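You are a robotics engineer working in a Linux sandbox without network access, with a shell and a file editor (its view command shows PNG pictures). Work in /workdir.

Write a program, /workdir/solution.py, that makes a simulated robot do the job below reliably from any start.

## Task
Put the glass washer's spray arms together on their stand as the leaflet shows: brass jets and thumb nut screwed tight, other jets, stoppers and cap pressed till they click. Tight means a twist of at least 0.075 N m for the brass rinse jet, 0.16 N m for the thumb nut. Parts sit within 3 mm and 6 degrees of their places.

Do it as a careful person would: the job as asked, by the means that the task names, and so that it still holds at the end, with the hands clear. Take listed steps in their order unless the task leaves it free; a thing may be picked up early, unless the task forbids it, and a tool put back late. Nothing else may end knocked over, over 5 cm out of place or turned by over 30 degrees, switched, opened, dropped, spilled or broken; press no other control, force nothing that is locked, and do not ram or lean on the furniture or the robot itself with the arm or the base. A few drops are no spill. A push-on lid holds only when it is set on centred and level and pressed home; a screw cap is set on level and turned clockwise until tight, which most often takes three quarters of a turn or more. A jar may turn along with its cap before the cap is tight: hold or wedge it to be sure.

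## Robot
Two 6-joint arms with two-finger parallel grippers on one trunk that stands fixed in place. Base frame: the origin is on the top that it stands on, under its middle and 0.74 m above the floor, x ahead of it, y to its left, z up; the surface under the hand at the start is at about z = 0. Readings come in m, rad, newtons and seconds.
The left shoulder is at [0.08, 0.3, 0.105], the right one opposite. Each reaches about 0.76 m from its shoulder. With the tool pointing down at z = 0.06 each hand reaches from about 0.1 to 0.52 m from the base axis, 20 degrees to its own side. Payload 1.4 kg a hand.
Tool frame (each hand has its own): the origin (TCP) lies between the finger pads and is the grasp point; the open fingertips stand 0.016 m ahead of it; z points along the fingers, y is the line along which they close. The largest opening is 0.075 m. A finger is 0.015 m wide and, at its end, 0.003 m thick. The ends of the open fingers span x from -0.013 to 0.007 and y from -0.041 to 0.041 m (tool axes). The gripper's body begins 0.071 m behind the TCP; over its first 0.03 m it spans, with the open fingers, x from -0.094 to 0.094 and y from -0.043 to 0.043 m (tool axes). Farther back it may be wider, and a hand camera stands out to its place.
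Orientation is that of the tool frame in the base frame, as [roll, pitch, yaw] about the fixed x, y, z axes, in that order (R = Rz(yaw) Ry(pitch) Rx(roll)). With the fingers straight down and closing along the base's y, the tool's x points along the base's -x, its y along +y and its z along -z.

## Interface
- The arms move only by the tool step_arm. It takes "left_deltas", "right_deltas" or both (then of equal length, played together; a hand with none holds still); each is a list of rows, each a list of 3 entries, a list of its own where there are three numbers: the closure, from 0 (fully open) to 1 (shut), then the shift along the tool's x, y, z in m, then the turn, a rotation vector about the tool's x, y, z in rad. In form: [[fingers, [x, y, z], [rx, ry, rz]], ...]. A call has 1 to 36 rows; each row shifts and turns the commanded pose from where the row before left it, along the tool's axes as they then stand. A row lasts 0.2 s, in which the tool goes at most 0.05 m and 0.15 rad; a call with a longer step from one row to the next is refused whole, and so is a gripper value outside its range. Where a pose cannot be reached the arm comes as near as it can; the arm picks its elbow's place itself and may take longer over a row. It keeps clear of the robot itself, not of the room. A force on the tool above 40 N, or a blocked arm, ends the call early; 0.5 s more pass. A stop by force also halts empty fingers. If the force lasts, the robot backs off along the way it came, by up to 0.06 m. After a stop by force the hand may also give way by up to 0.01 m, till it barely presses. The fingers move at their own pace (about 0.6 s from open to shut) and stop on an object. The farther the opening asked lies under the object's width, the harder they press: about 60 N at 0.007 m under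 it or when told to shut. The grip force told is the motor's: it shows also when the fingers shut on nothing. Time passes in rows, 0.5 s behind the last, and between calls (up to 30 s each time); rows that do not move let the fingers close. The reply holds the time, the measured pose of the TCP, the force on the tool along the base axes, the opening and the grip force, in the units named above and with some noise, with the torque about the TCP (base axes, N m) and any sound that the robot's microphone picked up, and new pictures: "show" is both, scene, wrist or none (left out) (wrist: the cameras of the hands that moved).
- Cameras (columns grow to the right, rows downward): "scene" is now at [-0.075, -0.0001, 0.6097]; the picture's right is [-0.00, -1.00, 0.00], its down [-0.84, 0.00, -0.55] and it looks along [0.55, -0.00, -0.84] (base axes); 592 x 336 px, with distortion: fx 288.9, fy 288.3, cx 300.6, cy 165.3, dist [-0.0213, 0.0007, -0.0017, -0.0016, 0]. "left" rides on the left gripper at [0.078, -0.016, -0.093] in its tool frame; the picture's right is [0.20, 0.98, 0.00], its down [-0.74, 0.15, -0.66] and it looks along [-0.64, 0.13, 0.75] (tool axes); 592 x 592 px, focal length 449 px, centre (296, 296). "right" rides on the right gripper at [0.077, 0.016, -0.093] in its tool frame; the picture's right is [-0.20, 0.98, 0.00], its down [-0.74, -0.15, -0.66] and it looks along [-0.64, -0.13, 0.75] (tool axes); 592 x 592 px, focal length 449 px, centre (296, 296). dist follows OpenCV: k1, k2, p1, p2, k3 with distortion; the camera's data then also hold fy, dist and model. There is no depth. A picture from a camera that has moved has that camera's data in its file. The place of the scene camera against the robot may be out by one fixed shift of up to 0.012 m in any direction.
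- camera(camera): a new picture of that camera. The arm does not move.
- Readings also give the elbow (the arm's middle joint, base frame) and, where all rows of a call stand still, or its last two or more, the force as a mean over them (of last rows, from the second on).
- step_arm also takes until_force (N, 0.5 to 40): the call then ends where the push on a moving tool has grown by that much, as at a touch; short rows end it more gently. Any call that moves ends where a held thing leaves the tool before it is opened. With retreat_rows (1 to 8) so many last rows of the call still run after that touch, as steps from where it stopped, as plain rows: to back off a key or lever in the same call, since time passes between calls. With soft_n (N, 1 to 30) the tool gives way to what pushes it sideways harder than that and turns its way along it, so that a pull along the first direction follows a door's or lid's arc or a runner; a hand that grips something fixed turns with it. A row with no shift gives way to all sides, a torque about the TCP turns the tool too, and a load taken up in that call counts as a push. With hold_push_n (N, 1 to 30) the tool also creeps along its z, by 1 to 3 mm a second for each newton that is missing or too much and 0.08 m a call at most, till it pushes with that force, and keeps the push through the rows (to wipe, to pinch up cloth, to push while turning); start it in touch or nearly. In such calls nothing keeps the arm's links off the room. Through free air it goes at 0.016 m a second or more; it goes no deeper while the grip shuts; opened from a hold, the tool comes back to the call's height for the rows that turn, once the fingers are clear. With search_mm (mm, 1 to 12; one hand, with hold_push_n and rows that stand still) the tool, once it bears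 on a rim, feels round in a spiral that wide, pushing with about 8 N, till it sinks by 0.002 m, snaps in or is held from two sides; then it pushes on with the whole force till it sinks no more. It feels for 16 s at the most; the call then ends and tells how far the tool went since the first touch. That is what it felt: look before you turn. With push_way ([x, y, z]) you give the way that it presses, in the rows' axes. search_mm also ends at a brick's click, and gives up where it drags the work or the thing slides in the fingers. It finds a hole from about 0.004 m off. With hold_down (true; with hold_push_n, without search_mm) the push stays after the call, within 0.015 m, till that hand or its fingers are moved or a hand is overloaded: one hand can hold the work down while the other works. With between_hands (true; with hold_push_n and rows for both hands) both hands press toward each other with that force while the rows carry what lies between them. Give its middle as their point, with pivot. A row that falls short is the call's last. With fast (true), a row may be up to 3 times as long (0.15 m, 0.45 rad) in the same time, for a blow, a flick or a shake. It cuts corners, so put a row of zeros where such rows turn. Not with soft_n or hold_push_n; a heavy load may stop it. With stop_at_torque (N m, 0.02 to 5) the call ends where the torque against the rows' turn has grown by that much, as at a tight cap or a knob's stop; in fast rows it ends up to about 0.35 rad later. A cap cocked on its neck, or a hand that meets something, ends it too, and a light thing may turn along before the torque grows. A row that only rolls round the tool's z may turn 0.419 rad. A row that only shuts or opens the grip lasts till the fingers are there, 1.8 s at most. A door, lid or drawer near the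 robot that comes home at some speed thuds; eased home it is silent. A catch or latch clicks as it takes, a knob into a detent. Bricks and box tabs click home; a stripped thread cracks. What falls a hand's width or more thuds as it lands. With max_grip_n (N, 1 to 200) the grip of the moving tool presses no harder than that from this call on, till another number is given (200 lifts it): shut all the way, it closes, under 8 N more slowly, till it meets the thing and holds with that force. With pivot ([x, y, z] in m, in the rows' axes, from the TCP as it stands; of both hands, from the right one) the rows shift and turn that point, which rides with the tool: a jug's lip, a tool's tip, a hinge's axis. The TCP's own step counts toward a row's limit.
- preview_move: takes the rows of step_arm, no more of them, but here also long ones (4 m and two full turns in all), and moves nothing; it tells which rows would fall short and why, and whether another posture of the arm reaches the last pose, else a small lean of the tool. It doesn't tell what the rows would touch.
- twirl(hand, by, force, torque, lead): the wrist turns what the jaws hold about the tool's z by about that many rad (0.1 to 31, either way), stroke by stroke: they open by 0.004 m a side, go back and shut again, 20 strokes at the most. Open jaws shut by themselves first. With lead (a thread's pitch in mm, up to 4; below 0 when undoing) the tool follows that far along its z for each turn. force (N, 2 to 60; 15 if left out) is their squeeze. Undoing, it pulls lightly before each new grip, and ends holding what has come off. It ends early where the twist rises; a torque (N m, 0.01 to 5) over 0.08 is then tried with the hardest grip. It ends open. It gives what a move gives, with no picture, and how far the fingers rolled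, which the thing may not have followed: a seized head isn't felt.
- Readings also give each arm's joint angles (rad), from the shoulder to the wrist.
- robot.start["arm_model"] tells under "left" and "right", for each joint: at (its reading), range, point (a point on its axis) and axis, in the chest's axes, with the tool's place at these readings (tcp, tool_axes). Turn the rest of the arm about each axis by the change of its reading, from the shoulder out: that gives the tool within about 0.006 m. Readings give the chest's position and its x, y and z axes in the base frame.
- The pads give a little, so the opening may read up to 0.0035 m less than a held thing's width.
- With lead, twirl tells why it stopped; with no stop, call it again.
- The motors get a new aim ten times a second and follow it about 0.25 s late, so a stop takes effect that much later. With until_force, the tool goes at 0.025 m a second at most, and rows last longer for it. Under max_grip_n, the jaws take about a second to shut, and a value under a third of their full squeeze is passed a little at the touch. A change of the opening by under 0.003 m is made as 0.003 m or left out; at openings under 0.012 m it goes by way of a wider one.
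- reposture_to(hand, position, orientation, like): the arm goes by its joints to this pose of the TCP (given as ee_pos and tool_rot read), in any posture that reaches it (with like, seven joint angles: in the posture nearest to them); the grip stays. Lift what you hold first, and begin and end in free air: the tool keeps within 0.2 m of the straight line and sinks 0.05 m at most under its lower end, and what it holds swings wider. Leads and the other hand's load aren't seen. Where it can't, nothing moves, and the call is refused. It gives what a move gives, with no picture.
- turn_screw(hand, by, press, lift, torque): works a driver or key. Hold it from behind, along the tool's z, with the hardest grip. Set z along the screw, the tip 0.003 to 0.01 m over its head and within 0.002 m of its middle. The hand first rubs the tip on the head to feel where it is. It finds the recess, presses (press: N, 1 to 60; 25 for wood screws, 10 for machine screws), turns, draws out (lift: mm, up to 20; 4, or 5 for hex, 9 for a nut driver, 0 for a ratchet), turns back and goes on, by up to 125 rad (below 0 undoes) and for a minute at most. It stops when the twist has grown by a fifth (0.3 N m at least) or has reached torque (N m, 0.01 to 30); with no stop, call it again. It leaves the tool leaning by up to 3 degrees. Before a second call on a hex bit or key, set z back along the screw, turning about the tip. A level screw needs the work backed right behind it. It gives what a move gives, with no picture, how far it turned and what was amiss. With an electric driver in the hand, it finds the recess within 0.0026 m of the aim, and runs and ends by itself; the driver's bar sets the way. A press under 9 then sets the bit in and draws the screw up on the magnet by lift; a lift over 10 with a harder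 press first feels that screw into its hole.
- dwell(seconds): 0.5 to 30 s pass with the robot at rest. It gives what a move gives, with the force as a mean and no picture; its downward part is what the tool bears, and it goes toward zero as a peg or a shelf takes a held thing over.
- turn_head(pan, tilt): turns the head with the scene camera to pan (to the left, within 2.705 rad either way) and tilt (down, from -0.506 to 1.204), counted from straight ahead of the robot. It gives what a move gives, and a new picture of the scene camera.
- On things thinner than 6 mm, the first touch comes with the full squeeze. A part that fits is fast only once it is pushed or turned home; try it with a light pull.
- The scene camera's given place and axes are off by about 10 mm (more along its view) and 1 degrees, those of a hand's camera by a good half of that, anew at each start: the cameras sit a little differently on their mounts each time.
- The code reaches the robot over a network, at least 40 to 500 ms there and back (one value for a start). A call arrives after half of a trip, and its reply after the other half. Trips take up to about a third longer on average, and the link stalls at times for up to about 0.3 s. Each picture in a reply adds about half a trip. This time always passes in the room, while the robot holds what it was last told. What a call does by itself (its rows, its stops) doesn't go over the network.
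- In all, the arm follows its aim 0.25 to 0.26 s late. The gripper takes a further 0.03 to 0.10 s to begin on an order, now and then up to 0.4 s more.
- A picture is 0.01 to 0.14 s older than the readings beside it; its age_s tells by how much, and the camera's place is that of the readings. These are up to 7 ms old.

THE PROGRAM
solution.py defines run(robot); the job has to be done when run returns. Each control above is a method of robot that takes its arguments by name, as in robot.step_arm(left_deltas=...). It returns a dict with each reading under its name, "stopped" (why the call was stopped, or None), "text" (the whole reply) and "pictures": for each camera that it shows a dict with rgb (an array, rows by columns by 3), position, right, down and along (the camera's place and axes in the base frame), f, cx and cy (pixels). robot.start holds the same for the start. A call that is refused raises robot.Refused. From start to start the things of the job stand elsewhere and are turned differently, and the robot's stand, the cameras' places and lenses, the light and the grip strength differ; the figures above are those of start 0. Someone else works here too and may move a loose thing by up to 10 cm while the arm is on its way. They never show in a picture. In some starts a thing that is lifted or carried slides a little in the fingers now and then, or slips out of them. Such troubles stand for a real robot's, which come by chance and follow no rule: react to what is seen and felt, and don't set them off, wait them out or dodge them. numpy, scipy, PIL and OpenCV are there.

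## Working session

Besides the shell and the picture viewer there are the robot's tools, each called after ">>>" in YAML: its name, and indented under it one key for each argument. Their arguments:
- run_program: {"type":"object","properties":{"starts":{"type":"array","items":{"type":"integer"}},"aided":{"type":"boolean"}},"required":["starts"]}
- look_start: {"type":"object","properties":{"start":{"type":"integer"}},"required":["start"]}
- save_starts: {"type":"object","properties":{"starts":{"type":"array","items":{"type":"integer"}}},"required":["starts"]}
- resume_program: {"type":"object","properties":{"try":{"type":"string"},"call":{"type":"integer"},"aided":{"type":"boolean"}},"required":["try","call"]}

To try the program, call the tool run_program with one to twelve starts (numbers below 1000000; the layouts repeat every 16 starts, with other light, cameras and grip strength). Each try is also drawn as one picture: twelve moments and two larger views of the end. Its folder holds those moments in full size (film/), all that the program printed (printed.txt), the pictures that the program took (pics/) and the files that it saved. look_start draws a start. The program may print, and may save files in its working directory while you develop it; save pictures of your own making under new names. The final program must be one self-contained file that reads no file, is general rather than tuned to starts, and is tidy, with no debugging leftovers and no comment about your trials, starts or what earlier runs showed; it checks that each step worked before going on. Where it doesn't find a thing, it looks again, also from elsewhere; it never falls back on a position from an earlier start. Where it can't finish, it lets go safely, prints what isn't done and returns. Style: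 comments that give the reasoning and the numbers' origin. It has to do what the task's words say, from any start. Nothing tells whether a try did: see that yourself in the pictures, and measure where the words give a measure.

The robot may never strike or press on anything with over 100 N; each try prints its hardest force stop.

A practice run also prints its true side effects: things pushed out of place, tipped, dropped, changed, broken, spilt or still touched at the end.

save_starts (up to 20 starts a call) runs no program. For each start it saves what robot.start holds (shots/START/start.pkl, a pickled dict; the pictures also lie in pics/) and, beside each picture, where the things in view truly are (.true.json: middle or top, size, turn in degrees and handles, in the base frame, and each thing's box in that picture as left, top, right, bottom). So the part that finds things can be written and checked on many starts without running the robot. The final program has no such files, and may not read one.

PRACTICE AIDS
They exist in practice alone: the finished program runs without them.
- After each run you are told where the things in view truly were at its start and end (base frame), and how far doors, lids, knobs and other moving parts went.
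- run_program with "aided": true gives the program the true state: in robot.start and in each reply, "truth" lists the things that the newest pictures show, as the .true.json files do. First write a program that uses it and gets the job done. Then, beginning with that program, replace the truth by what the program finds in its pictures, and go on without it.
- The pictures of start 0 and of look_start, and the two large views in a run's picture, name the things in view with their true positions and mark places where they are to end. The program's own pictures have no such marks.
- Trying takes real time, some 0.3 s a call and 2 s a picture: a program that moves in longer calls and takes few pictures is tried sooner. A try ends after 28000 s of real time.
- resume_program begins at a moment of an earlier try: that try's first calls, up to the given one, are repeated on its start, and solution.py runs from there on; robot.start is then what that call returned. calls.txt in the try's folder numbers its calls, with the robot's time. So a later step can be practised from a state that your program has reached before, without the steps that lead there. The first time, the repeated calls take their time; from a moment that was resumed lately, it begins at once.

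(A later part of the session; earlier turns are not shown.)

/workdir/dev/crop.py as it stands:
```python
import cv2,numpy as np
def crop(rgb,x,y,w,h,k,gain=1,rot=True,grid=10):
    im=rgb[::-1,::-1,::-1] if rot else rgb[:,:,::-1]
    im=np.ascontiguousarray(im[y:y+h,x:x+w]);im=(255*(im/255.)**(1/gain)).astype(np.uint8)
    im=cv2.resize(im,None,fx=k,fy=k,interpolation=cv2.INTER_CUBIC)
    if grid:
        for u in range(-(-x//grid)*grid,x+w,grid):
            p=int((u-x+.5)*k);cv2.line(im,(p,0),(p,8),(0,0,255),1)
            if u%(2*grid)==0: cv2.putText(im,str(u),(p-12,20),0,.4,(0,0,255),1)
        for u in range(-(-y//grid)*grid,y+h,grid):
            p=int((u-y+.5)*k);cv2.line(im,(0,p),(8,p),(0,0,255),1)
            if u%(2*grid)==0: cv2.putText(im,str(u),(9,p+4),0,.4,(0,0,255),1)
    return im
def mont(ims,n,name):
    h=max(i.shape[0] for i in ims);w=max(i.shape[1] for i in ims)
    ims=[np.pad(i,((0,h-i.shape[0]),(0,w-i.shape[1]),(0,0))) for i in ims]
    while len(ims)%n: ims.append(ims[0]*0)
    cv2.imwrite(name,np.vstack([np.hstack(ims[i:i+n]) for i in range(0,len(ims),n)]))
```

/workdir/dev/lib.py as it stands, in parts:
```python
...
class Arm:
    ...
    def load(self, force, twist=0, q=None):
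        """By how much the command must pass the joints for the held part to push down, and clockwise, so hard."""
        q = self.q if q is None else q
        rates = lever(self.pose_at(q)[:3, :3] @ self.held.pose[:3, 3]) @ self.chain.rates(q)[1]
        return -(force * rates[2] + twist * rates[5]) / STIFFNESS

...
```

```bash
cd /workdir; cat src/80_job.py
```

```text
# ---------------------------------------------------------------- the job

class Unfinished(Exception):
    """A part could not be put in its place."""


class Job(Hands):
    def __init__(self, robot):
        super().__init__(robot)
        self.planner = self.trying = self.stuck = None
        self.last_seen, self.screwed, self.done = {}, 0, []

    def grasp_for(self, arm, thing, after):
        """The best tool pose on a part, given what each hold costs later. The present attitude is a little preferred."""
        poses = thing.pose @ holds(thing.kind)[2]
        cost = self.planner.taking(arm, thing) + after + .4 * norm(offset(poses, arm.pose)[..., 3:], axis=-1)
        if not np.isfinite(cost.min()):
            raise Setback(f'no hold on the {thing.kind.name} will do')
        best = np.unravel_index(cost.argmin(), cost.shape)
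        self.trying = arm, poses[best]
        return holds(thing.kind)[2][best]

    def look_at(self, arm, thing):
        """The part as it turns out to lie in a new picture."""
        view = self.look(arm, thing.middle)
        found = [other for other in self.world.loose(thing.kind) if norm(other.middle - thing.middle) < .025
                 and other in view.fits and view.fits[other].score > (.33 if other.kind.long else .42)]
        if not found:
            if thing in self.world.slots:
                self.world.forget(thing)
            raise Setback(f'no {thing.kind.name} lies there')
        found = min(found, key=lambda other: norm(other.middle - thing.middle))
        if found is not thing and found.pose[:3, 2] @ thing.pose[:3, 2] < .95:
            self.trying = None
            raise Setback(f'the {thing.kind.name} lies otherwise')
        return found

    def pick(self, arm, thing, after):
        kind = thing.kind

        def over(height):
            """The grasp, raised till the pads are that far above the part, or above the spindle that it is on."""
            top = thing.dots[norm(thing.dots - thing.middle, axis=1) < .03, 2].max()
            if self.on_spindle(thing.pose):
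                top, height = SPINDLE_TOP * MM, height / 2
            return raised(thing.pose @ hold, top + height - apply(thing.pose @ hold, PAD)[2])

        hold, self.last_seen[kind] = self.grasp_for(arm, thing, after), thing.middle
        for height in .03, .022, .022:
            self.travel(arm, over(height), kind.width + ROOM)
            say('arrived', (offset(arm.pose, over(height)) * SC).round(1))
            thing = self.look_at(arm, thing)
            hold = self.grasp_for(arm, thing, after)
            miss = offset(over(height), arm.pose)
            if norm(miss[:2]) < 10 * MM and norm(miss[3:]) < .3:
                break
        goal = thing.pose @ hold
        self.world.forget(thing)
        arm.move(over(.013), raised(goal, .5 * MM), pace=.01)
        arm.settle(apply(goal, PAD), PAD, 2.2 * MM, 1.5 * MM)
        say('at grasp', desc(thing), (offset(arm.pose, goal) * SC).round(1))
        arm.grip(0)
        say('width', arm.width, arm.reply[arm.hand + '_grip_force'])
        if not -4.5 * MM < arm.width - kind.width < 3 * MM:
            raise Setback(f'the fingers missed the {kind.name}')
        # The pads centre the part and turn its axis square to them.
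        held = inv(arm.pose) @ thing.pose
        square = rot(np.cross(held[:3, 2], unit(held[:3, 2] * [1, 0, 1]))) @ held[:3, :3]
        arm.held = Thing(kind, frame(square, apply(held, kind.grips[0] * UP) * [1, 0, 1] - kind.grips[0] * square[:, 2]))
        arm.held.doubt = spread((1, .15, 1), (.7, 3, 1 if kind.long else 8))

    def fetch(self, seat):
        """Picks up a part for this seat, and returns where to put it next."""
        known = functools.partial(self.world.loose, seat.kind)
        if not known():
            self.survey()
        if not known() and seat.kind in self.last_seen:
            self.explore(known, self.last_seen[seat.kind], 6)
        if not known() and not self.explore(known):
            raise Setback(f'no {seat.kind.name} is to be seen')
        things, self.stuck = [self.stuck] if self.stuck in known() else known(), None
        try:
            thing, arm, after, goal = self.planner.choose(things, seat)
        except Setback:  # they, or what seems to be in the way, may have been seen wrongly
            for thing in things:
                self.explore(lambda: False, thing.middle, 2)
            raise
        say('plan', desc(thing), arm.hand, goal.how)
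        self.pick(arm, thing, after)
        return goal

    def aim(self, arm, seat, turn, rise):
        """The tool pose that has the held part this far above its seat, turned so about its axis."""
        return raised(seat.pose @ frame(rot(np.multiply.outer(turn, UP))), rise) @ inv(arm.held.pose)

    def short_of(self, arm, seat):
        """How far the held part still is above its seat."""
        return (arm.pose @ arm.held.pose - seat.pose)[2, 3]

    def best_turn(self, arm, seat):
        """The cost of putting the held part on this seat, its turn there, and the height at which to let go."""
        turns = np.array([0, np.pi]) if seat.kind.long else np.arange(48) * 7.5 * DEG
        cost, rises = self.planner.putting(arm, seat, self.aim(arm, seat, turns, 0))
        return cost.min(), turns[cost.argmin()], rises[cost.argmin()]

    def bring(self, arm, seat):
        """Brings the held part over its seat. Returns its turn there and the height at which to let go."""
        for surveyed in False, True:
            cost, turn, rise = self.best_turn(arm, seat)
            if not np.isfinite(cost):
                raise Setback('this hold will not do')
            self.trying = arm, self.aim(arm, seat, turn, 0)
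            self.travel(arm, self.aim(arm, seat, turn, seat.clear + HOVER))
            say('arrived', (offset(arm.pose, self.aim(arm, seat, turn, seat.clear + HOVER)) * SC).round(1), 'cost %.2f rise %d' % (cost, rise * 1000))
            fits = self.look(arm).fits
            if surveyed or any(fits[host].score > .38 and fits[host].all_round > .15
                               for host in (self.world.stand, seat.host) if host in fits):
                return turn, rise
            self.survey()

    def thread_in(self, arm, seat, turn, rise, push=0):
        """Lines the held part up just over its seat and lowers it till it is that far above it. Returns its turn."""
        gap = 3 * MM
        heights = np.array([seat.clear + 5 * MM] * (seat.clear > seat.depth) + [seat.depth + gap])
        arm.move(*self.aim(arm, seat, np.full(len(heights), turn), heights), pace=.008)
        for _ in range(3):
            # The shoulder alone closes the gap, on a slightly slanting arc.
            point = arm.held.pose[:3, 3]
            rate = (lever(arm.pose[:3, :3] @ point) @ arm.chain.rates(arm.q)[1])[:3, 1]
            arm.settle(apply(seat.pose, seat.depth * UP) + rate / rate[2] * gap, point, .75 * MM, 1.5 * MM)
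            self.look(arm)
            miss = apply(arm.pose, arm.held.pose[:3, 3]) - apply(seat.pose, seat.depth * UP)
            say('miss', (miss - rate / rate[2] * miss[2])[:2] * 1000, '%.1f' % (miss[2] * 1000))
            if norm(miss - rate / rate[2] * miss[2]) < 1.1 * MM:
                break
        inside = arm.angles - np.eye(6)[1] * (miss[2] + 2 * MM) / rate[2]
        arm.go([inside, *arm.way(arm.pose_at(inside), self.aim(arm, seat, turn, rise))], .005, free=False, push=push)
        say('down', (offset(arm.pose, self.aim(arm, seat, turn, 0)) * SC).round(1))
        if self.short_of(arm, seat) > seat.depth - 2.5 * MM and not seat.kind.long:
            turn -= self.turn_on(arm, seat, turn, 60 * DEG, 6)  # with all joints moving, a chamfer can steer the hand
        if self.short_of(arm, seat) > seat.depth - 2.5 * MM:
            raise Setback(f'the {seat.kind.name} does not go on')
        return turn

    def turn_on(self, arm, seat, turn, angle, push):
        """Pushes the held part down and turns it clockwise by as much of the angle as the hold allows."""
        angles = np.arange(0, angle + .1, .1)
        poses = self.aim(arm, seat, turn - angles, self.short_of(arm, seat))
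        cost = self.planner.stroking(arm, seat, poses, self.world.obstacles(seat.pose[:3, 3]))[0]
        last = np.cumprod(np.isfinite(cost)).sum() - 2
        if last < 2 or arm.follow(arm.angles_for(poses[1:last + 1]), .04, free=False, push=push):
            return 0
        say('turned on', last * 6, (offset(arm.pose, self.aim(arm, seat, turn - angles[last], 0)) * SC).round(1))
        return angles[last]

    def let_go(self, arm, seat, turn, away=None):
        """Leaves the part on its seat, and checks that it isn't caught higher up."""
        world, thing = self.world, Thing(seat.kind, seat.pose @ frame(rot(turn * UP)))
        if seat.how == 'screw':
            thing.pose = raised(thing.pose, self.short_of(arm, seat))
        arm.let_go(.8 * ROOM)
        world.loosen(world.stand, spread((1, 1, 0), (0, 0, .4)))
        world.attach(thing, seat.host, spread((.3, .3, 1), (.4, .4, .6)))
        self.back_off(arm, away)
        view = self.look(arm)
        score = view.fits[thing].score if thing in view.fits else 0
        say('placed', 'z %.1f' % (1000 * (inv(world.stand.pose) @ thing.pose)[2, 3]), '%.2f' % score)
        if seat.how == 'slip':
            doubt, others = spread((.7, .7, 2), 2), world.in_front(view, thing.middle, seat.kind.radius, thing)
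            fit = max((view.find(seat.kind, raised(thing.pose, height), doubt, 4, others)
                       for height in np.arange(5 * MM, seat.depth + 4 * MM, 5 * MM)), key=lambda fit: fit.score)
            say('higher', '%.1f %.2f' % (1000 * (fit.pose - seat.pose)[2, 3], fit.score))
            if fit.score > max(score + .15, .5) and (fit.pose - seat.pose)[2, 3] > 3 * MM:
                world.forget(thing)
                self.stuck = world.enter(Thing(seat.kind, fit.pose), doubt)
                raise Setback(f'the {seat.kind.name} is caught above its place')
        return thing

    @staticmethod
    def back_off(arm, away=None):
        """Takes the open hand straight up from a part, as far as the arm can."""
        path = arm.angles_for(raised(arm.pose, np.linspace(0, .025, 6)[1:]) if away is None else
                              nudge(arm.pose, np.outer(np.linspace(0, 1, 12)[1:], offset(away, arm.pose))))
        path = path[np.cumprod(arm.chain.slack(path) > .012) > 0]
        if len(path):
            arm.follow(path)

    def rest(self, arm, seat):
        """Sets the part down on the table, to be taken anew."""
        cost, goal, pose = self.planner.setting_down(arm, seat)
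        if not np.isfinite(cost):
            raise Setback('this hold will not do')
        self.trying = arm, goal
        self.travel(arm, raised(goal, HOVER))
        self.look(arm)
        arm.move(arm.grounded(goal), pace=.005, free=False, push=2)
        say('down', (offset(arm.pose, goal) * SC).round(1), 'cost %.2f tilt %d' % (cost, np.degrees(np.arccos((arm.pose @ arm.held.pose)[2, 2]))))
        arm.let_go(ROOM)
        self.last_seen[seat.kind] = self.world.enter(Thing(seat.kind, pose), spread((3, 3, .5), (1, 1, 8))).middle
        self.back_off(arm)
        self.look(arm, pose[:3, 3])

    def slip(self, arm, seat):
        """Slips the part over the spindle, whose shoulder is the narrow place."""
        turn, rise = self.bring(arm, seat)
        top = arm.pose
        turn = self.thread_in(arm, seat, turn, max(rise, seat.depth - 9 * MM))
        if self.short_of(arm, seat) > rise + 3 * MM:
            arm.move(self.aim(arm, seat, turn, rise), pace=.008, free=False)
            say('down', (offset(arm.pose, self.aim(arm, seat, turn, 0)) * SC).round(1))
        return self.let_go(arm, seat, turn, raised(top, -5 * MM))

    def press(self, arm, seat):
        """Presses the part home, harder each time up to the 30 N that a push fit may need, till it clicks."""
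        turn, _ = self.bring(arm, seat)
        arm.heard = ''
        turn = self.thread_in(arm, seat, turn, 0)
        slack = arm.command
        for force in 22, 30, 36:
            if 'snap' not in arm.heard:
                arm.play_rows(arm.rows_through(slack + np.outer([.5, 1, 1, 1, .5, 0], arm.load(force))))
                say('pressed', force, '%.1f' % (self.short_of(arm, seat) * 1000), arm.heard)
        if 'snap' not in arm.heard:
            raise Setback(f'the {seat.kind.name} does not click')
        return self.let_go(arm, seat, turn)

    def screw(self, arm, seat):
        """Sets the part on its thread, and starts it with up to half a turn."""
        turn = self.thread_in(arm, seat, self.bring(arm, seat)[0], 3 * MM, 4)
        self.screwed = self.turn_on(arm, seat, turn, np.pi, 3)
        return self.let_go(arm, seat, turn - self.screwed)

    @staticmethod
    def swing(arm, seat, pose, first, last):
        """The joint angles as a pose of the tool goes clockwise about a seat's axis, from one angle to another."""
        turns = np.linspace(first, last, int(abs(last - first) / .1) + 2)[1:]
        return arm.angles_for(seat.pose @ frame(rot(np.outer(-turns, UP))) @ inv(seat.pose) @ pose)

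    def stroke(self, arm, seat, sweep):
        """Grips the part, turns it and lets go. Tells whether it was tight.

        The pads slip before the thread can take harm. Near its end the turn goes by steps, each with a check: the
        twist read is the true one plus up to 0.1 N m of friction, and a tight hexagon pries the fingers apart.
        """
        turns, tight, squeeze = THREADS[seat.kind]
        arm.grip(0, squeeze)
        try:
            if abs(arm.width - seat.kind.width) > 4 * MM:
                raise Setback(f'the fingers missed the {seat.kind.name}')
            pose, narrowest, done = arm.pose, arm.width, 0
            arm.held = Thing(seat.kind, inv(pose) @ seat.pose)
            while done < sweep - .01:
                slack = (turns - .2) * 2 * np.pi - self.screwed
                step = min(sweep - done, max(slack, 20 * DEG))
                arm.go(self.swing(arm, seat, pose, done, done + step), .04, free=False, push=3 * (self.screwed < 4), twist=.3)
                done, self.screwed, narrowest = done + step, self.screwed + step, min(narrowest, arm.width)
                say('turned %.2f' % (self.screwed / 2 / np.pi), (offset(arm.pose @ arm.held.pose, seat.pose) * SC).round(1), 'T', arm.torque, arm.width, arm.reply[arm.hand + '_grip_force'])
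                if slack < .5 and (arm.torque[2] > tight + .13 or arm.width > narrowest + 1.3 * MM):
                    return True
        finally:
            arm.let_go(ROOM)

    def tighten(self, thing, seat):
        arm, start, sweep = self.planner.strokes(thing, seat)
        say('strokes', arm.hand, '%.1f' % sweep, start[:3, 2])
        self.trying, place = (arm, start), inv(seat.pose) @ start
        self.travel(arm, raised(start, .022), seat.kind.width + ROOM)
        self.look(arm)
        start = seat.pose @ place
        arm.move(raised(start, .013), start, pace=.01)
        self.world.loosen(thing, spread((0, 0, 4), (0, 0, 30)))
        while self.screwed < (THREADS[seat.kind][0] + 3) * 2 * np.pi:
            arm.settle(apply(start, PAD), PAD, 1.5 * MM, 1.5 * MM)
            if self.stroke(arm, seat, sweep):
                thing.pose = frame(thing.pose[:3, :3], seat.pose[:3, 3])
                self.world.loosen(self.world.stand, spread((1, 1, 0), (0, 0, 1)))
                self.back_off(arm)
                self.look(arm)
                return say('home', desc(thing), (offset(thing.pose, seat.pose) * SC).round(1))
            arm.go(self.swing(arm, seat, start, sweep, 0), .04, fast=True)
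        raise Unfinished(f'the {seat.kind.name} does not come tight')

    def recover(self):
        """Keeps a part that is still held. An empty hand opens, backs off and looks what has become of its part."""
        arm = self.busy
        if self.trying:
            self.planner.failures.append(self.trying)
        if arm.held and arm.width > arm.held.kind.width - 6 * MM:
            return
        lost, place = arm.held, apply(arm.pose, PAD)
        if arm.opening == 0:
            arm.let_go(2 * ROOM)
        if place[2] < .03 or lost:
            self.back_off(arm)
        self.look(arm, place, 1)
        if lost:
            self.last_seen[lost.kind] = place * [1, 1, 0]
            self.survey()

    def mount(self, seat):
        """Gets one part onto this seat, by way of rests if need be. A hold that fails three times is given up."""
        goal, thing, tries, trouble = seat, None, 0, None
        for _ in range(20):
            try:
                self.trying = None
                if not thing:
                    if not self.busy.held:
                        goal, tries = self.fetch(seat), 0
                    tries += 1
                    if tries > 3:
                        goal = self.rest_for(self.busy)
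                    thing = getattr(self, goal.how)(self.busy, goal)
                if thing and seat.how == 'screw':
                    self.tighten(thing, seat)
                if thing:
                    self.done.append(seat.kind)
                    save(self, seat.kind.name)
                    return thing
            except (Setback, self.robot.Refused) as setback:
                say('SETBACK', setback)
                trouble = setback
                self.recover()
        raise Unfinished(trouble)

    def rest_for(self, arm):
        """The rest that suits the present hold best; an upright one is preferred."""
        rests = self.planner.rests(arm.held.kind)
        return min(rests, key=lambda rest: self.planner.setting_down(arm, rest)[0] + 2 * (rest is not rests[0]))

    def assemble(self):
        """The leaflet's steps in their order. The heights (mm) are those of the collar, the forks and the nipples."""
        self.begin()
        self.planner, stand = Planner(self.world), self.world.stand

        def on_spindle(kind, z, turn=0):
            return self.mount(Seat(kind, 'slip', stand, (0, 0, z), SPINDLE_SHOULDER - z, SPINDLE_TOP - z, rot(turn * UP)))

        def in_pairs(kind, how, host, x, z, depth):
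            for end in 1, -1:
                self.mount(Seat(kind, how, host, (end * x, 0, z), depth, depth))

        on_spindle(RING, 26.8)
        wash_arm = on_spindle(WASH_ARM, 37.8)
        for kind, x in zip((BLUE_JET, BLUE_JET, ORANGE_JET), WASH_NIPPLES):
            in_pairs(kind, 'press', wash_arm, x, 17.9, 9)
        in_pairs(STOPPER, 'press', wash_arm, END_HOLE, 8.6, 9)
        on_spindle(SLEEVE, 63)
        on_spindle(RING, 85.8)
        rinse_arm = on_spindle(RINSE_ARM, 94.3, np.pi / 2)
        for x in RINSE_NIPPLES:
            in_pairs(BRASS_JET, 'screw', rinse_arm, x, 16.8, 8)
        on_spindle(RING, 113.3)
        self.mount(Seat(NUT, 'screw', stand, (0, 0, SPINDLE_SHOULDER), *[SPINDLE_TOP - SPINDLE_SHOULDER] * 2))
        self.mount(Seat(CAP, 'press', stand, (0, 0, SPINDLE_TOP - 9), 9, 9))

    def leave(self):
        """Sets down what is still held, and takes the hand out of the way."""
        arm = self.busy
        for _ in range(3):
            with contextlib.suppress(Setback, self.robot.Refused):
                if arm.held:
                    self.rest(arm, self.rest_for(arm))
                return self.travel(arm, PARKED)


def run(robot):
    job = Job(robot)
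    try:
        job.assemble()
    except (Unfinished, Setback, robot.Refused) as trouble:
        left = [f'{count - job.done.count(kind)} {kind.name}' for kind, count in INVENTORY.items()
                if job.done.count(kind) < count]
        print(f'Not finished: {trouble}. Not in place: {", ".join(left)}.')
    else:
        print('All parts are in place, clicked in or screwed tight.')
    if job.busy:
        job.leave()
```

```bash
cd /workdir; cat dev/tail.py dev/h1.py dev/k8.py dev/k6.py dev/ed.py dev/m.py; ls dev runs
```

```text
# ---- development only
import pickle,io,time,os,sys,traceback
np.set_printoptions(suppress=True,linewidth=200,precision=2)
G=globals();KEEP=True
class Pk(pickle.Pickler):
    def persistent_id(s,o):
        if isinstance(o,Rec): return 'robot'
        if isinstance(o,(type,Body)):
            for n,x in G.items():
                if x is o and (isinstance(o,Body) or o.__module__==Body.__module__): return n
class Un(pickle.Unpickler):
    def persistent_load(s,n): return REC if n=='robot' else G[n]
class Rec:
    def __init__(s,robot): s.robot,s.start,s.Refused,s.n,s.log,s.t=robot,robot.start,robot.Refused,0,[],0
    def __getattr__(s,n):
        def f(**k):
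            r=getattr(s.robot,n)(**k);s.n+=1;s.t=r.get('time',s.t);s.log.append((n,k,r))
            if r.get('stopped'): say('STOPPED',n,r['stopped'])
            for key in r:
                if 'heard' in key or 'out of reach' in key: say('  >>',key,r[key])
            return r
        return f
def say(*a): print('[%d %.0fs c%.0f]'%(REC.n,REC.t,time.process_time()),*a,file=LOG,flush=True)
def save(job,name):
    with open('ck_%d_%s.pkl'%(REC.n,name.replace(' ','_')),'wb') as f: Pk(f).dump((job,REC.n,REC.start))
def load(path):
    job,REC.n,REC.start=Un(open(path,'rb')).load();return job
def overlay(v,things,k=1,gap=5):
    im=cv2.resize((255*(v.rgb[:,:,::-1]/255.)**.75).astype(np.uint8),None,fx=k,fy=k,interpolation=cv2.INTER_CUBIC)
    for t,col,oth in things:
        for p in v.draw(*v.edges(t.kind,t.pose,gap,oth),t.pose)[1]: cv2.circle(im,tuple((((p+.5)*k-.5)*8).astype(int)),7,col,-1,cv2.LINE_AA,3)
    return np.ascontiguousarray(im[::-1,::-1])
def nm(t): return getattr(t.kind,'name',None) or [n for n,x in G.items() if x is t.kind][0]
def desc(t): return '%s(%d,%d,%d t%d s%.2f)'%(nm(t),*t.middle*1000,np.degrees(np.arccos(np.clip(t.pose[2,2],-1,1))),t.score)
SC=np.array([1000]*3+[57.3]*3)
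_look=Hands.look
def look(self,arm,*a,**k):
    p0=arm.pose_at(arm.angles);a0=arm.angles;before=set(self.world.things);v=_look(self,arm,*a,**k);w=self.world
    o='look %s d=%s'%(arm.hand[0],(offset(arm.pose_at(a0),p0)*SC).round(1))+' '+' '.join('%s:%.2f/%.2f'%(nm(t)[:5],f.score,f.all_round) for t,f in v.fits.items() if f.score and t.kind.radius>.05)
    if arm.held: h=arm.held;o+=' HELD %.2f p%s ax%s'%(h.score,(h.pose[:3,3]*1000).round(1),(h.pose[:3,2]).round(3))
    o+=''.join(' +'+desc(t) for t in w.things if t not in before)+''.join(' -'+desc(t) for t in before if t not in w.slots)
    say(o);free=v.free;v.free=np.ones_like(free)
    L=[(t,(0,255,0) if isinstance(t.kind,Part) else (0,0,255),w.in_front(v,t.middle,t.kind.radius,t)+arm.fingers()) for t in v.fits if t in w.slots]
    if arm.held: L.append((Thing(arm.held.kind,arm.pose@arm.held.pose),(0,255,255),arm.fingers()))
    im=overlay(v,L,1.5);v.free=free;cv2.putText(im,str(REC.n),(5,25),0,.9,(0,255,255),2);cv2.imwrite('v%03d.jpg'%REC.n,im);return v
Hands.look=look
_follow=Arm.follow;MOVES=[]
def follow(self,path,pace=.015,free=True,**k):
    q=self.timed(path,pace,k.get('fast',False));b=self.bias;r=_follow(self,path,pace,free,**k)
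    if free and not r: MOVES.append((REC.n,self.hand,q,self.angles,b))
    return r
Arm.follow=follow
real_run=run
def run(robot):
    global REC,LOG
    REC=Rec(robot);LOG=open('log.txt','w')
    try: experiment(REC)
    except Exception: traceback.print_exc(file=LOG);traceback.print_exc(limit=-2)
    finally:
        say('end');pickle.dump(MOVES,open('moves.pkl','wb'));pickle.dump((REC.start,[(n,k,{a:({c:{x:y for x,y in p.items() if x!='rgb' or KEEP} for c,p in b.items()} if a=='pictures' else b) for a,b in r.items()}) for n,k,r in REC.log]),open('log.pkl','wb'))
import sys,pickle,os;os.makedirs('/workdir/tmp/fk',exist_ok=True);os.chdir('/workdir/tmp/fk')
exec(compile(open('/workdir/dev/lib.py').read()+open('/workdir/dev/tail.py').read(),'lib','exec'))
class St: 
    start=None;Refused=Exception
REC=Rec(St);LOG=sys.stdout
def replay(job,L,f):
    for i,(n,kw,r) in enumerate(L):
        if n=='step_arm':
            for a in job.arms:
                if a.hand+'_deltas' in kw: a.read(r)
        elif n=='camera':
            a=[a for a in job.arms if a.hand==kw['camera']][0];p=r['pictures'][a.hand];a.q=a.chain.joints(camera_pose(p)@inv(a.told_mount));f(i,a,p)
exec(open('/workdir/dev/h1.py').read())
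job=load('/workdir/runs/027_start3/ck_188_stopper.pkl');w=job.world
s,L=pickle.load(open('/workdir/runs/027_start3/log.pkl','rb'));L=L[188:196]
def f(i,a,p):
    print('nominal - mine',offset(a.chain.tool(a.q),a.pose)*SC)
    v=w.take_in(a,p);pt=np.array([.139,-.322,.011]);print(i+189,[(desc(t),'%.2f'%v.fits[t].score) for t in v.fits if t in w.loose()])
    for least in .34,.2: print([(p*1000).round()[:2] for p in w.seeds(v,least) if norm(p-pt)<.03])
    for t in w.loose(STOPPER): print('identify',desc(t),desc(w.identify(v,t.middle,t)[0]) if w.identify(v,t.middle,t)[0].kind else None)
    uv=v.project(pt);print(sorted([round(x[0],2) for x in w.rough_fits(STOPPER,v,uv)])[::-1][:8])
    for merit,M,doubt in sorted(w.rough_fits(STOPPER,v,uv),key=lambda e:-e[0])[:4]:
        fit=v.find(STOPPER,M,doubt+FIT_DOUBT,3);t=Thing(STOPPER,fit.pose);print(desc(t),'%.2f %.2f strays %.2f merit %.2f'%(fit.score,fit.all_round,v.strays(t),w.merit(v,t,fit)))
    cv2.imwrite('/workdir/tmp/m1.png',cv2.resize(np.hstack([overlay(v,[(t,(0,255,0),())],1)[270:400,230:360],cv2.cvtColor((255*norm(v.field(0),axis=2)).astype(np.uint8),cv2.COLOR_GRAY2BGR)[::-1,::-1][270:400,230:360]]),None,fx=5,fy=5))
replay(job,L[:3],f)
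# dry run of the regrasp planner with awkward parts placed as in the layouts
exec(open('/workdir/dev/h1.py').read())
CK={BLUE_JET:'ck_*_wash_arm',ORANGE_JET:'ck_*_wash_arm',STOPPER:'ck_*_orange_jet',BRASS_JET:'ck_*_rinse_arm',NUT:'ck_*_brass_jet',CAP:'ck_*_thumb_nut',SLEEVE:'ck_*_stopper',RING:'ck_*_sleeve'}
import glob
def chain(kind,x,y,tilt,yaw):
    f=sorted(glob.glob('/workdir/runs/027_start0/'+CK[kind]+'.pkl'),key=lambda f:int(f.split('ck_')[1].split('_')[0]))[-1]
    job=load(f);w=job.world;P=job.planner;P.failures=[];S=w.stand
    for t in w.loose():
        if t.kind is kind or norm(t.middle[:2]-[x*MM-.01,y*MM])<.04: w.forget(t)
    for t in list(w.built):
        if t.kind is kind and kind is not RING: w.forget(t)
    host=lambda k:[t for t in w.built if t.kind is k][0]
    seat={BLUE_JET:lambda:Seat(kind,'press',host(WASH_ARM),(52.3,0,17.9),9,9),ORANGE_JET:lambda:Seat(kind,'press',host(WASH_ARM),(104.7,0,17.9),9,9),STOPPER:lambda:Seat(kind,'press',host(WASH_ARM),(END_HOLE,0,8.6),9,9),
      BRASS_JET:lambda:Seat(kind,'screw',host(RINSE_ARM),(58.5,0,16.8),8,8),NUT:lambda:Seat(NUT,'screw',S,(0,0,123.7),24.3,24.3),CAP:lambda:Seat(CAP,'press',S,(0,0,139),9,9),SLEEVE:lambda:Seat(kind,'slip',S,(0,0,63),60,85),RING:lambda:Seat(kind,'slip',S,(0,0,85.8),38,62)}[kind]()
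    R=rot(yaw*DEG*UP)@rot(tilt*DEG*EY);p=np.array([x-10,y,0])*MM;p[2]=(w.floor(p) if tilt%90==0 else 0)-((kind.corners-kind.middle)@R[2]).min()
    t=w.enter(Thing(kind,frame(R,p-R@kind.middle)),spread(1,1));t.score=.7;o='%s(%d,%d t%d y%d):'%(kind.name,x,y,tilt,yaw);t0=time.time()
    for _ in range(5):
        try: t,arm,after,goal=P.choose([t],seat)
        except Setback as e: o+=' FAIL';break
        tk=P.taking(arm,t);c=tk+after;g,s=np.unravel_index(c.argmin(),c.shape);le,gr,G=holds(kind)
        o+=' | %s lean %d (%.1f+%.1f)'%(arm.hand[0],le[g]/DEG,tk[g,s],after[g,s]);w.forget(t);arm.held=Thing(kind,inv(G[g,s]))
        if goal is seat: o+=' seat %.1f'%job.best_turn(arm,seat)[0];arm.held=None;break
        cost,tool,pose=P.setting_down(arm,goal);o+=' rest %.1f t%d'%(cost,np.degrees(np.arccos((tool@arm.held.pose)[2,2])));arm.held=None
        t=w.enter(Thing(kind,pose),spread(1,1));t.score=.7
    print(o,'%.0fs'%(time.time()-t0),flush=True)
if __name__=='__main__':
  for a in [(BLUE_JET,318,-569,180,0),(BLUE_JET,502,-481,180,0),(STOPPER,128,-340,180,0),(STOPPER,128,-518,180,0),(STOPPER,125,-484,180,0),(STOPPER,167,-295,180,0),(CAP,174,-541,180,0),(BRASS_JET,513,-298,180,0)]+[(k,x,y,90,yaw) for k,x,y in [(STOPPER,155,-325),(BLUE_JET,130,-478),(BRASS_JET,510,-493),(SLEEVE,450,104)] for yaw in (0,90,180,270)]+[(NUT,170,-374,25,270-90),(NUT,175,-291,23,180),(RING,169,237,20,180)]: chain(*a)
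def sub(f,a,b):
    f='/workdir/'+f;s=open(f).read();assert s.count(a)==1,(f,s.count(a),a);open(f,'w').write(s.replace(a,b))
def between(f,a,b,new):
    """replaces from a (inclusive) up to b (exclusive; None = end of file)"""
    f='/workdir/'+f;s=open(f).read();assert s.count(a)==1,(f,s.count(a),a);i=s.index(a);j=len(s) if b is None else s.index(b,i+1);open(f,'w').write(s[:i]+new+s[j:])
import sys,cv2,numpy as np
# m.py out cols scale files...
out,cols,k=sys.argv[1],int(sys.argv[2]),float(sys.argv[3]);ims=[cv2.resize(cv2.imread(f),None,fx=k,fy=k,interpolation=cv2.INTER_AREA) for f in sys.argv[4:]]
h,w=max(i.shape[0] for i in ims),max(i.shape[1] for i in ims);M=np.zeros((h*-(-len(ims)//cols),w*cols,3),np.uint8)
for i,im in enumerate(ims): M[i//cols*h:i//cols*h+im.shape[0],i%cols*w:i%cols*w+im.shape[1]]=im
cv2.imwrite(out,M)
dev:
__pycache__
a1.py
a2.py
a3.py
a4.py
a5.py
a6.py
a7.py
b1.py
b2.py
base.py
crop.py
d1.py
d2.py
d3.py
dims.py
dims2.py
dims3.py
e1.py
e2.py
e3.py
e4.py
ed.py
exp.py
f1.py
f2.py
f3.py
f4.py
f5.py
f6.py
f7.py
f8.py
f9.py
fake.py
g1.py
g2.py
h1.py
h2.py
h3.py
h4.py
h5.py
k1.py
k2.py
k3.py
k4.py
k5.py
k6.py
k7.py
k8.py
lib.py
lib0.py
m.py
models.py
p1.py
tail.py
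util.py
vis.py

runs:
002_start1
003_start0
004_start0
005_start0
006_start0
007_start0
008_start0
008_start1
009_start0
009_start1
009_start10
009_start11
009_start2
009_start3
009_start4
009_start5
009_start6
009_start7
009_start8
009_start9
010_start14
010_start15
010_start2
010_start3
010_start4
010_start5
010_start8
010_start9
011_start0
011_start3
011_start6
011_start8
012_start0
012_start8
013_start0
013_start1
013_start2
014_start0
015_start0
016_start0
017_start0
018_start0
018_start1
019_start0
020_start0
021_start0
022_start0
023_start0
024_start0
025_start0
026_start0
027_start0
027_start3
027_start4
027_start8
028_start0
029_start3
```

```bash
cd /workdir; cat dev/e2.py; cat dev/util.py | head -50; python3 - <<'E'
import pickle
T=pickle.load(open('tmp/truth.pkl','rb'));print(type(T),list(T)[:20]);print(T[3][:3] if isinstance(T[3],list) else list(T[3].items())[:3])
E
ls runs/010_start3 | head -20; ls runs/027_start3 | head -20; du -sh runs; df -h . | tail -1
```

```text
# replays a run's log through perception
from d3 import *
import os
def desc(t): return '%s(%d,%d,%d t%d s%.2f)'%(t.kind.name,*t.middle*1000,tilt(t),t.score)
def replay(f,n_cal=6,verbose=os.environ.get('V')):
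    s,L=pickle.load(open(f+'/log.pkl','rb'));st=int(f.split('start')[1])%16
    arms={h:Arm(Fake(s),h) for h in('right','left')};w=World(list(arms.values()));k=0;out=[]
    for i,(n,kw,r) in enumerate(L):
        if n=='turn_head': pic=r['pictures']['scene'];w.locate_furniture(pic)
        elif n=='step_arm':
            for h in arms:
                if h+'_deltas' in kw: arms[h].read(r)
        elif n=='camera':
            h=kw['camera'];a=arms[h];p=r['pictures'][h];a.q=a.chain.joints(camera_pose(p)@inv(a.told_mount));t0=time.time();b=set(w.things)
            v=w.take_in(a,p);k+=1;t1=time.time()
            if k==n_cal: w.glance(pic);report(st,w)
            elif k>n_cal: w.search(v,v.eye,1);out.append(overlay(v,[x for x in v.fits if x in w.slots],.8,flip=True))
            if verbose and k>=n_cal: print(i+1,h[0],'%.1f %.1f'%(t1-t0,time.time()-t1),''.join(' +'+desc(t) for t in w.things if t not in b)+''.join(' -'+desc(t) for t in b if t not in w.slots))
    print('cpu %.0f'%time.process_time(),end=' ');report(st,w);mont(out[:16],4,f'tmp/s{st}.png')
if __name__=='__main__':
    for f in sys.argv[1:]: replay(f)
import sys,pickle,time,glob;sys.path.insert(0,'/workdir/dev')
from lib import *
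from crop import mont,crop
np.set_printoptions(suppress=True,linewidth=200,precision=2)
TR=pickle.load(open('/workdir/tmp/truth.pkl','rb'))
class Fake:
    def __init__(s,start): s.start=start
def overlay(v,things,k=1,gain=.7,flip=False,gap=5,box=None):
    im=cv2.resize((255*(v.rgb[:,:,::-1]/255.)**gain).astype(np.uint8),None,fx=k,fy=k,interpolation=cv2.INTER_CUBIC)
    for t in things:
        for p in v.draw(*v.edges(t.kind,t.pose,gap,()),t.pose)[1]: cv2.circle(im,tuple((((p+.5)*k-.5)*8).astype(int)),7,(0,255,0) if isinstance(t.kind,Part) else (0,0,255),-1,cv2.LINE_AA,3)
    if box is not None: im=im[int(box[1]*k):int(box[3]*k),int(box[0]*k):int(box[2]*k)]
    return np.ascontiguousarray(im[::-1,::-1] if flip else im)
def xyyaw(M): return '(%d,%d,%d)'%(M[0,3]*1000,M[1,3]*1000,np.degrees(np.arctan2(M[1,0],M[0,0])))
<class 'dict'> [(0, 'spacer sleeve', (0.447, 0.262, 0.019)), (0, 'wash arm', (0.325, 0.335, 0.032)), (0, 'rinse arm', (0.268, 0.22, 0.021)), (0, 'drive jet', (0.314, -0.539, 0.009)), (0, 'drive jet', (0.272, -0.451, 0.017)), (0, 'brass rinse jet', (0.273, -0.523, 0.017)), (0, 'orange napkin', (0.263, -0.662, 0.018)), (0, 'arm board', (0.325, 0.255, 0.013)), (0, 'jet board', (0.325, -0.4, 0.01)), (0, 'laundry tub', (0.29, 0.535, 0.043)), (0, 'green tea towel', (0.506, -0.696, 0.022)), (0, 'brass rinse jet', (0.269, -0.41, 0.017)), (0, 'spray arm stand', (0.325, -0.105, 0.074)), (0, 'wash jet', (0.423, -0.502, 0.017)), (0, 'wash jet', (0.459, -0.37, 0.017)), (0, 'wash jet', (0.253, -0.375, 0.017)), (0, 'wash jet', (0.267, -0.321, 0.017)), (0, 'end stopper', (0.364, -0.47, 0.019)), (0, 'brass rinse jet', (0.303, -0.341, 0.017)), (0, 'brass rinse jet', (0.324, -0.414, 0.017))]
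calls.txt
film
film.png
log.pkl
pics
printed.txt
solution.py
calls.txt
ck_106_blue_jet.pkl
ck_141_blue_jet.pkl
ck_157_orange_jet.pkl
ck_171_orange_jet.pkl
ck_188_stopper.pkl
ck_41_ring.pkl
ck_59_wash_arm.pkl
ck_74_blue_jet.pkl
ck_92_blue_jet.pkl
film
film.png
log.pkl
log.txt
moves.pkl
pics
printed.txt
solution.py
v005.jpg
v007.jpg
2.6G	runs
/dev/vda        252G  4.5G   77G   6% /Traceback (most recent call last):
  File "<stdin>", line 2, in <module>
KeyError: 3
```

```bash
cd /workdir; for s in 3 4 8; do echo == $s; grep -n "SETBACK\|plan \|Not fin" runs/027_start$s/log.txt | cut -c1-130 | head -60; done
```

```text
== 3
7:[18 61s c27] plan ring(170,-421,12 t0 s0.00) right slip
10:[20 80s c30] SETBACK no ring lies there
12:[21 80s c34] plan ring(302,183,12 t0 s0.00) right slip
27:[41 137s c42] plan wash arm(327,333,32 t1 s0.49) left slip
41:[59 188s c50] plan blue jet(277,-388,16 t0 s0.00) right press
56:[74 229s c58] plan blue jet(416,-521,16 t0 s0.00) right press
72:[92 271s c65] plan blue jet(355,-395,16 t0 s0.00) right press
86:[106 305s c70] plan blue jet(512,-465,8 t0 s0.00) right press
89:[108 312s c72] SETBACK the blue jet lies otherwise
91:[109 312s c78] plan blue jet(514,-469,8 t90 s0.46) right press
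107:[129 367s c82] SETBACK the blue jet does not click
119:[141 388s c88] plan orange jet(248,-525,16 t0 s0.48) right press
133:[157 433s c96] plan orange jet(236,-308,16 t0 s0.00) right press
147:[171 468s c103] plan stopper(205,-368,21 t0 s0.86) right press
163:[188 512s c111] plan stopper(141,-320,10 t0 s0.00) right rest
166:[190 520s c115] SETBACK no stopper lies there
168:[193 533s c125] plan stopper(136,-317,10 t0 s0.00) right rest
171:[195 545s c129] SETBACK no stopper lies there
173:[198 556s c140] plan stopper(136,-317,10 t0 s0.00) right rest
176:[200 570s c144] SETBACK no stopper lies there
178:[203 583s c156] plan stopper(136,-317,10 t0 s0.00) right rest
181:[205 597s c161] SETBACK no stopper lies there
183:[208 612s c174] plan stopper(136,-317,10 t0 s0.00) right rest
186:[210 626s c179] SETBACK no stopper lies there
188:[213 640s c192] plan stopper(136,-317,10 t0 s0.00) right rest
191:[215 655s c196] SETBACK no stopper lies there
193:[218 668s c208] plan stopper(136,-317,10 t0 s0.00) right rest
196:[220 681s c212] SETBACK no stopper lies there
198:[223 694s c225] plan stopper(136,-317,10 t0 s0.00) right rest
201:[225 708s c229] SETBACK the stopper lies otherwise
205:[230 730s c246] SETBACK no hold on a stopper will do
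209:[235 756s c261] SETBACK no hold on a stopper will do
213:[240 774s c274] SETBACK no hold on a stopper will do
217:[245 796s c288] SETBACK no hold on a stopper will do
221:[250 813s c301] SETBACK no hold on a stopper will do
225:[255 835s c312] SETBACK no hold on a stopper will do
229:[260 852s c324] SETBACK no hold on a stopper will do
233:[265 872s c336] SETBACK no hold on a stopper will do
237:[270 889s c349] SETBACK no hold on a stopper will do
241:[275 910s c361] SETBACK no hold on a stopper will do
245:[280 926s c372] SETBACK no hold on a stopper will do
249:[285 948s c387] SETBACK no hold on a stopper will do
== 4
7:[18 58s c27] plan ring(167,242,12 t0 s0.00) left slip
11:[22 89s c33] SETBACK left hand out of reach, approached as far as the arm can
13:[24 91s c42] plan ring(166,241,15 t0 s0.68) right slip
35:[49 184s c67] plan wash arm(316,345,32 t0 s0.43) left slip
47:[66 228s c73] SETBACK the wash arm does not go on
57:[79 252s c79] plan blue jet(312,-563,8 t0 s0.00) right press
60:[82 266s c81] SETBACK the blue jet lies otherwise
62:[83 266s c82] plan blue jet(320,-357,16 t0 s0.00) right press
78:[102 306s c91] plan blue jet(339,-312,16 t0 s0.81) right press
92:[116 340s c98] plan blue jet(496,-474,8 t0 s0.00) right press
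95:[118 347s c101] SETBACK the blue jet lies otherwise
101:[127 376s c119] SETBACK no hold on a blue jet will do
107:[136 402s c133] SETBACK no hold on a blue jet will do
113:[145 429s c149] SETBACK no hold on a blue jet will do
119:[154 455s c165] SETBACK no hold on a blue jet will do
125:[163 481s c180] SETBACK no hold on a blue jet will do
131:[172 505s c193] SETBACK no hold on a blue jet will do
137:[181 532s c209] SETBACK no hold on a blue jet will do
143:[190 561s c227] SETBACK no hold on a blue jet will do
149:[199 592s c249] SETBACK no hold on a blue jet will do
155:[208 623s c268] SETBACK no hold on a blue jet will do
161:[217 653s c287] SETBACK no hold on a blue jet will do
167:[226 683s c307] SETBACK no hold on a blue jet will do
173:[235 712s c325] SETBACK no hold on a blue jet will do
179:[244 739s c339] SETBACK no hold on a blue jet will do
185:[253 762s c352] SETBACK no hold on a blue jet will do
191:[262 787s c366] SETBACK no hold on a blue jet will do
197:[271 813s c382] SETBACK no hold on a blue jet will do
203:[280 840s c398] SETBACK no hold on a blue jet will do
209:[289 866s c412] SETBACK no hold on a blue jet will do
== 8
13:[33 118s c52] plan ring(315,115,12 t0 s0.00) right slip
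29:[51 174s c59] plan wash arm(326,292,27 t0 s0.54) left slip
45:[68 218s c70] plan blue jet(327,-355,16 t0 s0.00) right press
59:[83 256s c78] plan blue jet(410,-532,16 t0 s0.00) right press
73:[100 292s c82] plan blue jet(267,-438,16 t0 s0.00) right press
87:[113 324s c91] plan blue jet(195,-453,16 t0 s0.00) right press
104:[130 365s c101] plan orange jet(384,-349,16 t0 s0.70) right press
118:[147 400s c108] plan orange jet(265,-400,16 t0 s0.00) right press
133:[165 441s c116] plan stopper(190,-496,18 t0 s0.71) right press
149:[182 479s c122] plan stopper(215,-355,18 t0 s0.00) right press
152:[184 485s c125] SETBACK no stopper lies there
154:[187 494s c135] plan stopper(209,-408,18 t0 s0.00) right press
157:[189 505s c138] SETBACK no stopper lies there
161:[194 520s c147] SETBACK no hold on a stopper will do
165:[199 536s c158] SETBACK no hold on a stopper will do
169:[204 547s c167] SETBACK no hold on a stopper will do
173:[209 566s c180] SETBACK no hold on a stopper will do
177:[214 579s c191] SETBACK no hold on a stopper will do
181:[219 599s c205] SETBACK no hold on a stopper will do
185:[224 611s c215] SETBACK no hold on a stopper will do
189:[229 631s c228] SETBACK no hold on a stopper will do
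193:[234 644s c239] SETBACK no hold on a stopper will do
197:[239 662s c251] SETBACK no hold on a stopper will do
201:[244 674s c260] SETBACK no hold on a stopper will do
205:[249 692s c273] SETBACK no hold on a stopper will do
209:[254 702s c281] SETBACK no hold on a stopper will do
213:[259 717s c290] SETBACK no hold on a stopper will do
217:[264 728s c298] SETBACK no hold on a stopper will do
221:[269 743s c308] SETBACK no hold on a stopper will do
225:[274 753s c316] SETBACK no hold on a stopper will do
229:[279 769s c326] SETBACK no hold on a stopper will do
```

```bash
cd /workdir; cat dev/d3.py; python3 - <<'E'
import pickle
T=pickle.load(open('tmp/truth.pkl','rb'));k=[k for k in T if k[0]==3 and 'stopper' in k[1]];print([(x,T[x]) for x in k])
E
nproc; free -m; cd dev; time python3 k8.py
```

```text
from d1 import *
def tilt(t): return np.degrees(np.arccos(np.clip(t.pose[2,2],-1,1)))
def report(st,w):
    T=[(NAME[k[1]],np.array(k[2]),t) for k,t in TR.items() if k[0]==st and k[1] in NAME]
    sh0,sh=[(b.pose[:3,3]-[k[2] for k in TR if k[0]==st and k[1]==n][0])*[1,1,0] for b,n in zip(w.boards,('arm board','jet board'))]
    o=[];left=w.loose();sc=[]
    for k,c,t in T:
        m=[x for x in left if x.kind is k and norm(x.middle-(sh if c[1]<0 else sh0)-c)<.014]
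        if not m: o.append('MISS %s(%d,%d t%d)'%(k.name,*c[:2]*1000,t['tilt']));continue
        left.remove(m[0]);sc.append(m[0].score)
        if abs(tilt(m[0])-t['tilt'])>7: o.append('TILT %s(%d,%d) %d/%d s%.2f'%(k.name,*c[:2]*1000,tilt(m[0]),t['tilt'],m[0].score))
    o+=['EXTRA %s(%d,%d t%d) s%.2f'%(x.kind.name,*(x.middle-sh)[:2]*1000,tilt(x),x.score) for x in left]
    print(st,'min %.2f med %.2f'%(min(sc),np.median(sc)),'; '.join(o))
if __name__=='__main__':
  for f in sys.argv[1:]:
    st,arms,w,pics=begin(f);out=[];t=time.time()
    R=[p for p in pics if p[1]=='right'];Lf=[p for p in pics if p[1]=='left']
    for i,h,r in R[4::-1]+R[5:]+Lf[2::-1]+Lf[3:]:
        a=arms[h];a.read(r);v=w.take_in(a,r['pictures'][h]);w.search(v)
        out.append(overlay(v,[x for x in v.fits if x in w.slots],.8,flip=True))
    print('%.1fs/pic'%((time.time()-t)/len(pics)),end=' ');report(st,w);sys.stdout.flush()
    mont(out[:12],4,f'tmp/s{st}.png')
[((3, 'end stopper', (0.155, -0.325, 0.011)), {'name': 'end stopper', 'centre': [0.155, -0.325, 0.011], 'size': [0.022, 0.021, 0.022], 'yaw': 80.0, 'tilt': 90, 'foot_top_z': [-0.004, 0.025]}), ((3, 'end stopper', (0.22, -0.37, 0.021)), {'name': 'end stopper', 'centre': [0.22, -0.37, 0.021], 'size': [0.022, 0.021, 0.022], 'yaw': -90.0, 'tilt': 0, 'foot_top_z': [0.01, 0.032]})]
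2
               total        used        free      shared  buff/cache   available
Mem:            3984         316        3516          13         374        3667
Swap:              0           0           0
nominal - mine [ 9.08 -7.31 -7.46 -3.11 -1.34 -1.19]
190 [('stopper(141,-320,10 t0 s0.00)', '0.29')]
[array([ 136., -317.]), array([ 140., -322.]), array([ 133., -331.])]
[array([ 136., -317.]), array([ 140., -322.]), array([ 133., -331.]), array([ 148., -345.]), array([ 167., -331.])]
identify stopper(141,-320,10 t0 s0.00) None
[np.float64(0.44), np.float64(0.44), np.float64(0.42), np.float64(0.41), np.float64(0.4), np.float64(0.38), np.float64(0.34), np.float64(0.28)]
stopper(138,-324,10 t24 s0.00) 0.34 0.23 strays 0.32 merit 0.11
stopper(137,-322,12 t15 s0.00) 0.25 0.20 strays 0.33 merit 0.00
stopper(140,-321,10 t21 s0.00) 0.31 0.22 strays 0.38 merit 0.06
stopper(140,-322,10 t14 s0.00) 0.34 0.26 strays 0.33 merit 0.12
nominal - mine [ 9.84 -8.04 -8.52 -3.06 -1.41 -1.36]
191 [('stopper(141,-320,10 t0 s0.00)', '0.29')]
[array([ 136., -318.]), array([ 140., -322.]), array([ 133., -332.])]
[array([ 136., -318.]), array([ 140., -322.]), array([ 133., -332.]), array([ 149., -345.]), array([ 146., -297.]), array([ 153., -336.]), array([ 167., -330.])]
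identify stopper(141,-320,10 t0 s0.00) None
[np.float64(0.44), np.float64(0.43), np.float64(0.42), np.float64(0.42), np.float64(0.4), np.float64(0.37), np.float64(0.36), np.float64(0.3)]
stopper(138,-324,10 t23 s0.00) 0.34 0.23 strays 0.31 merit 0.11
stopper(137,-322,12 t15 s0.00) 0.25 0.19 strays 0.32 merit 0.00
stopper(140,-324,10 t21 s0.00) 0.31 0.20 strays 0.31 merit 0.09
stopper(140,-321,10 t23 s0.00) 0.31 0.21 strays 0.37 merit 0.06
real	0m5.070s
user	0m4.812s
sys	0m1.137s
```

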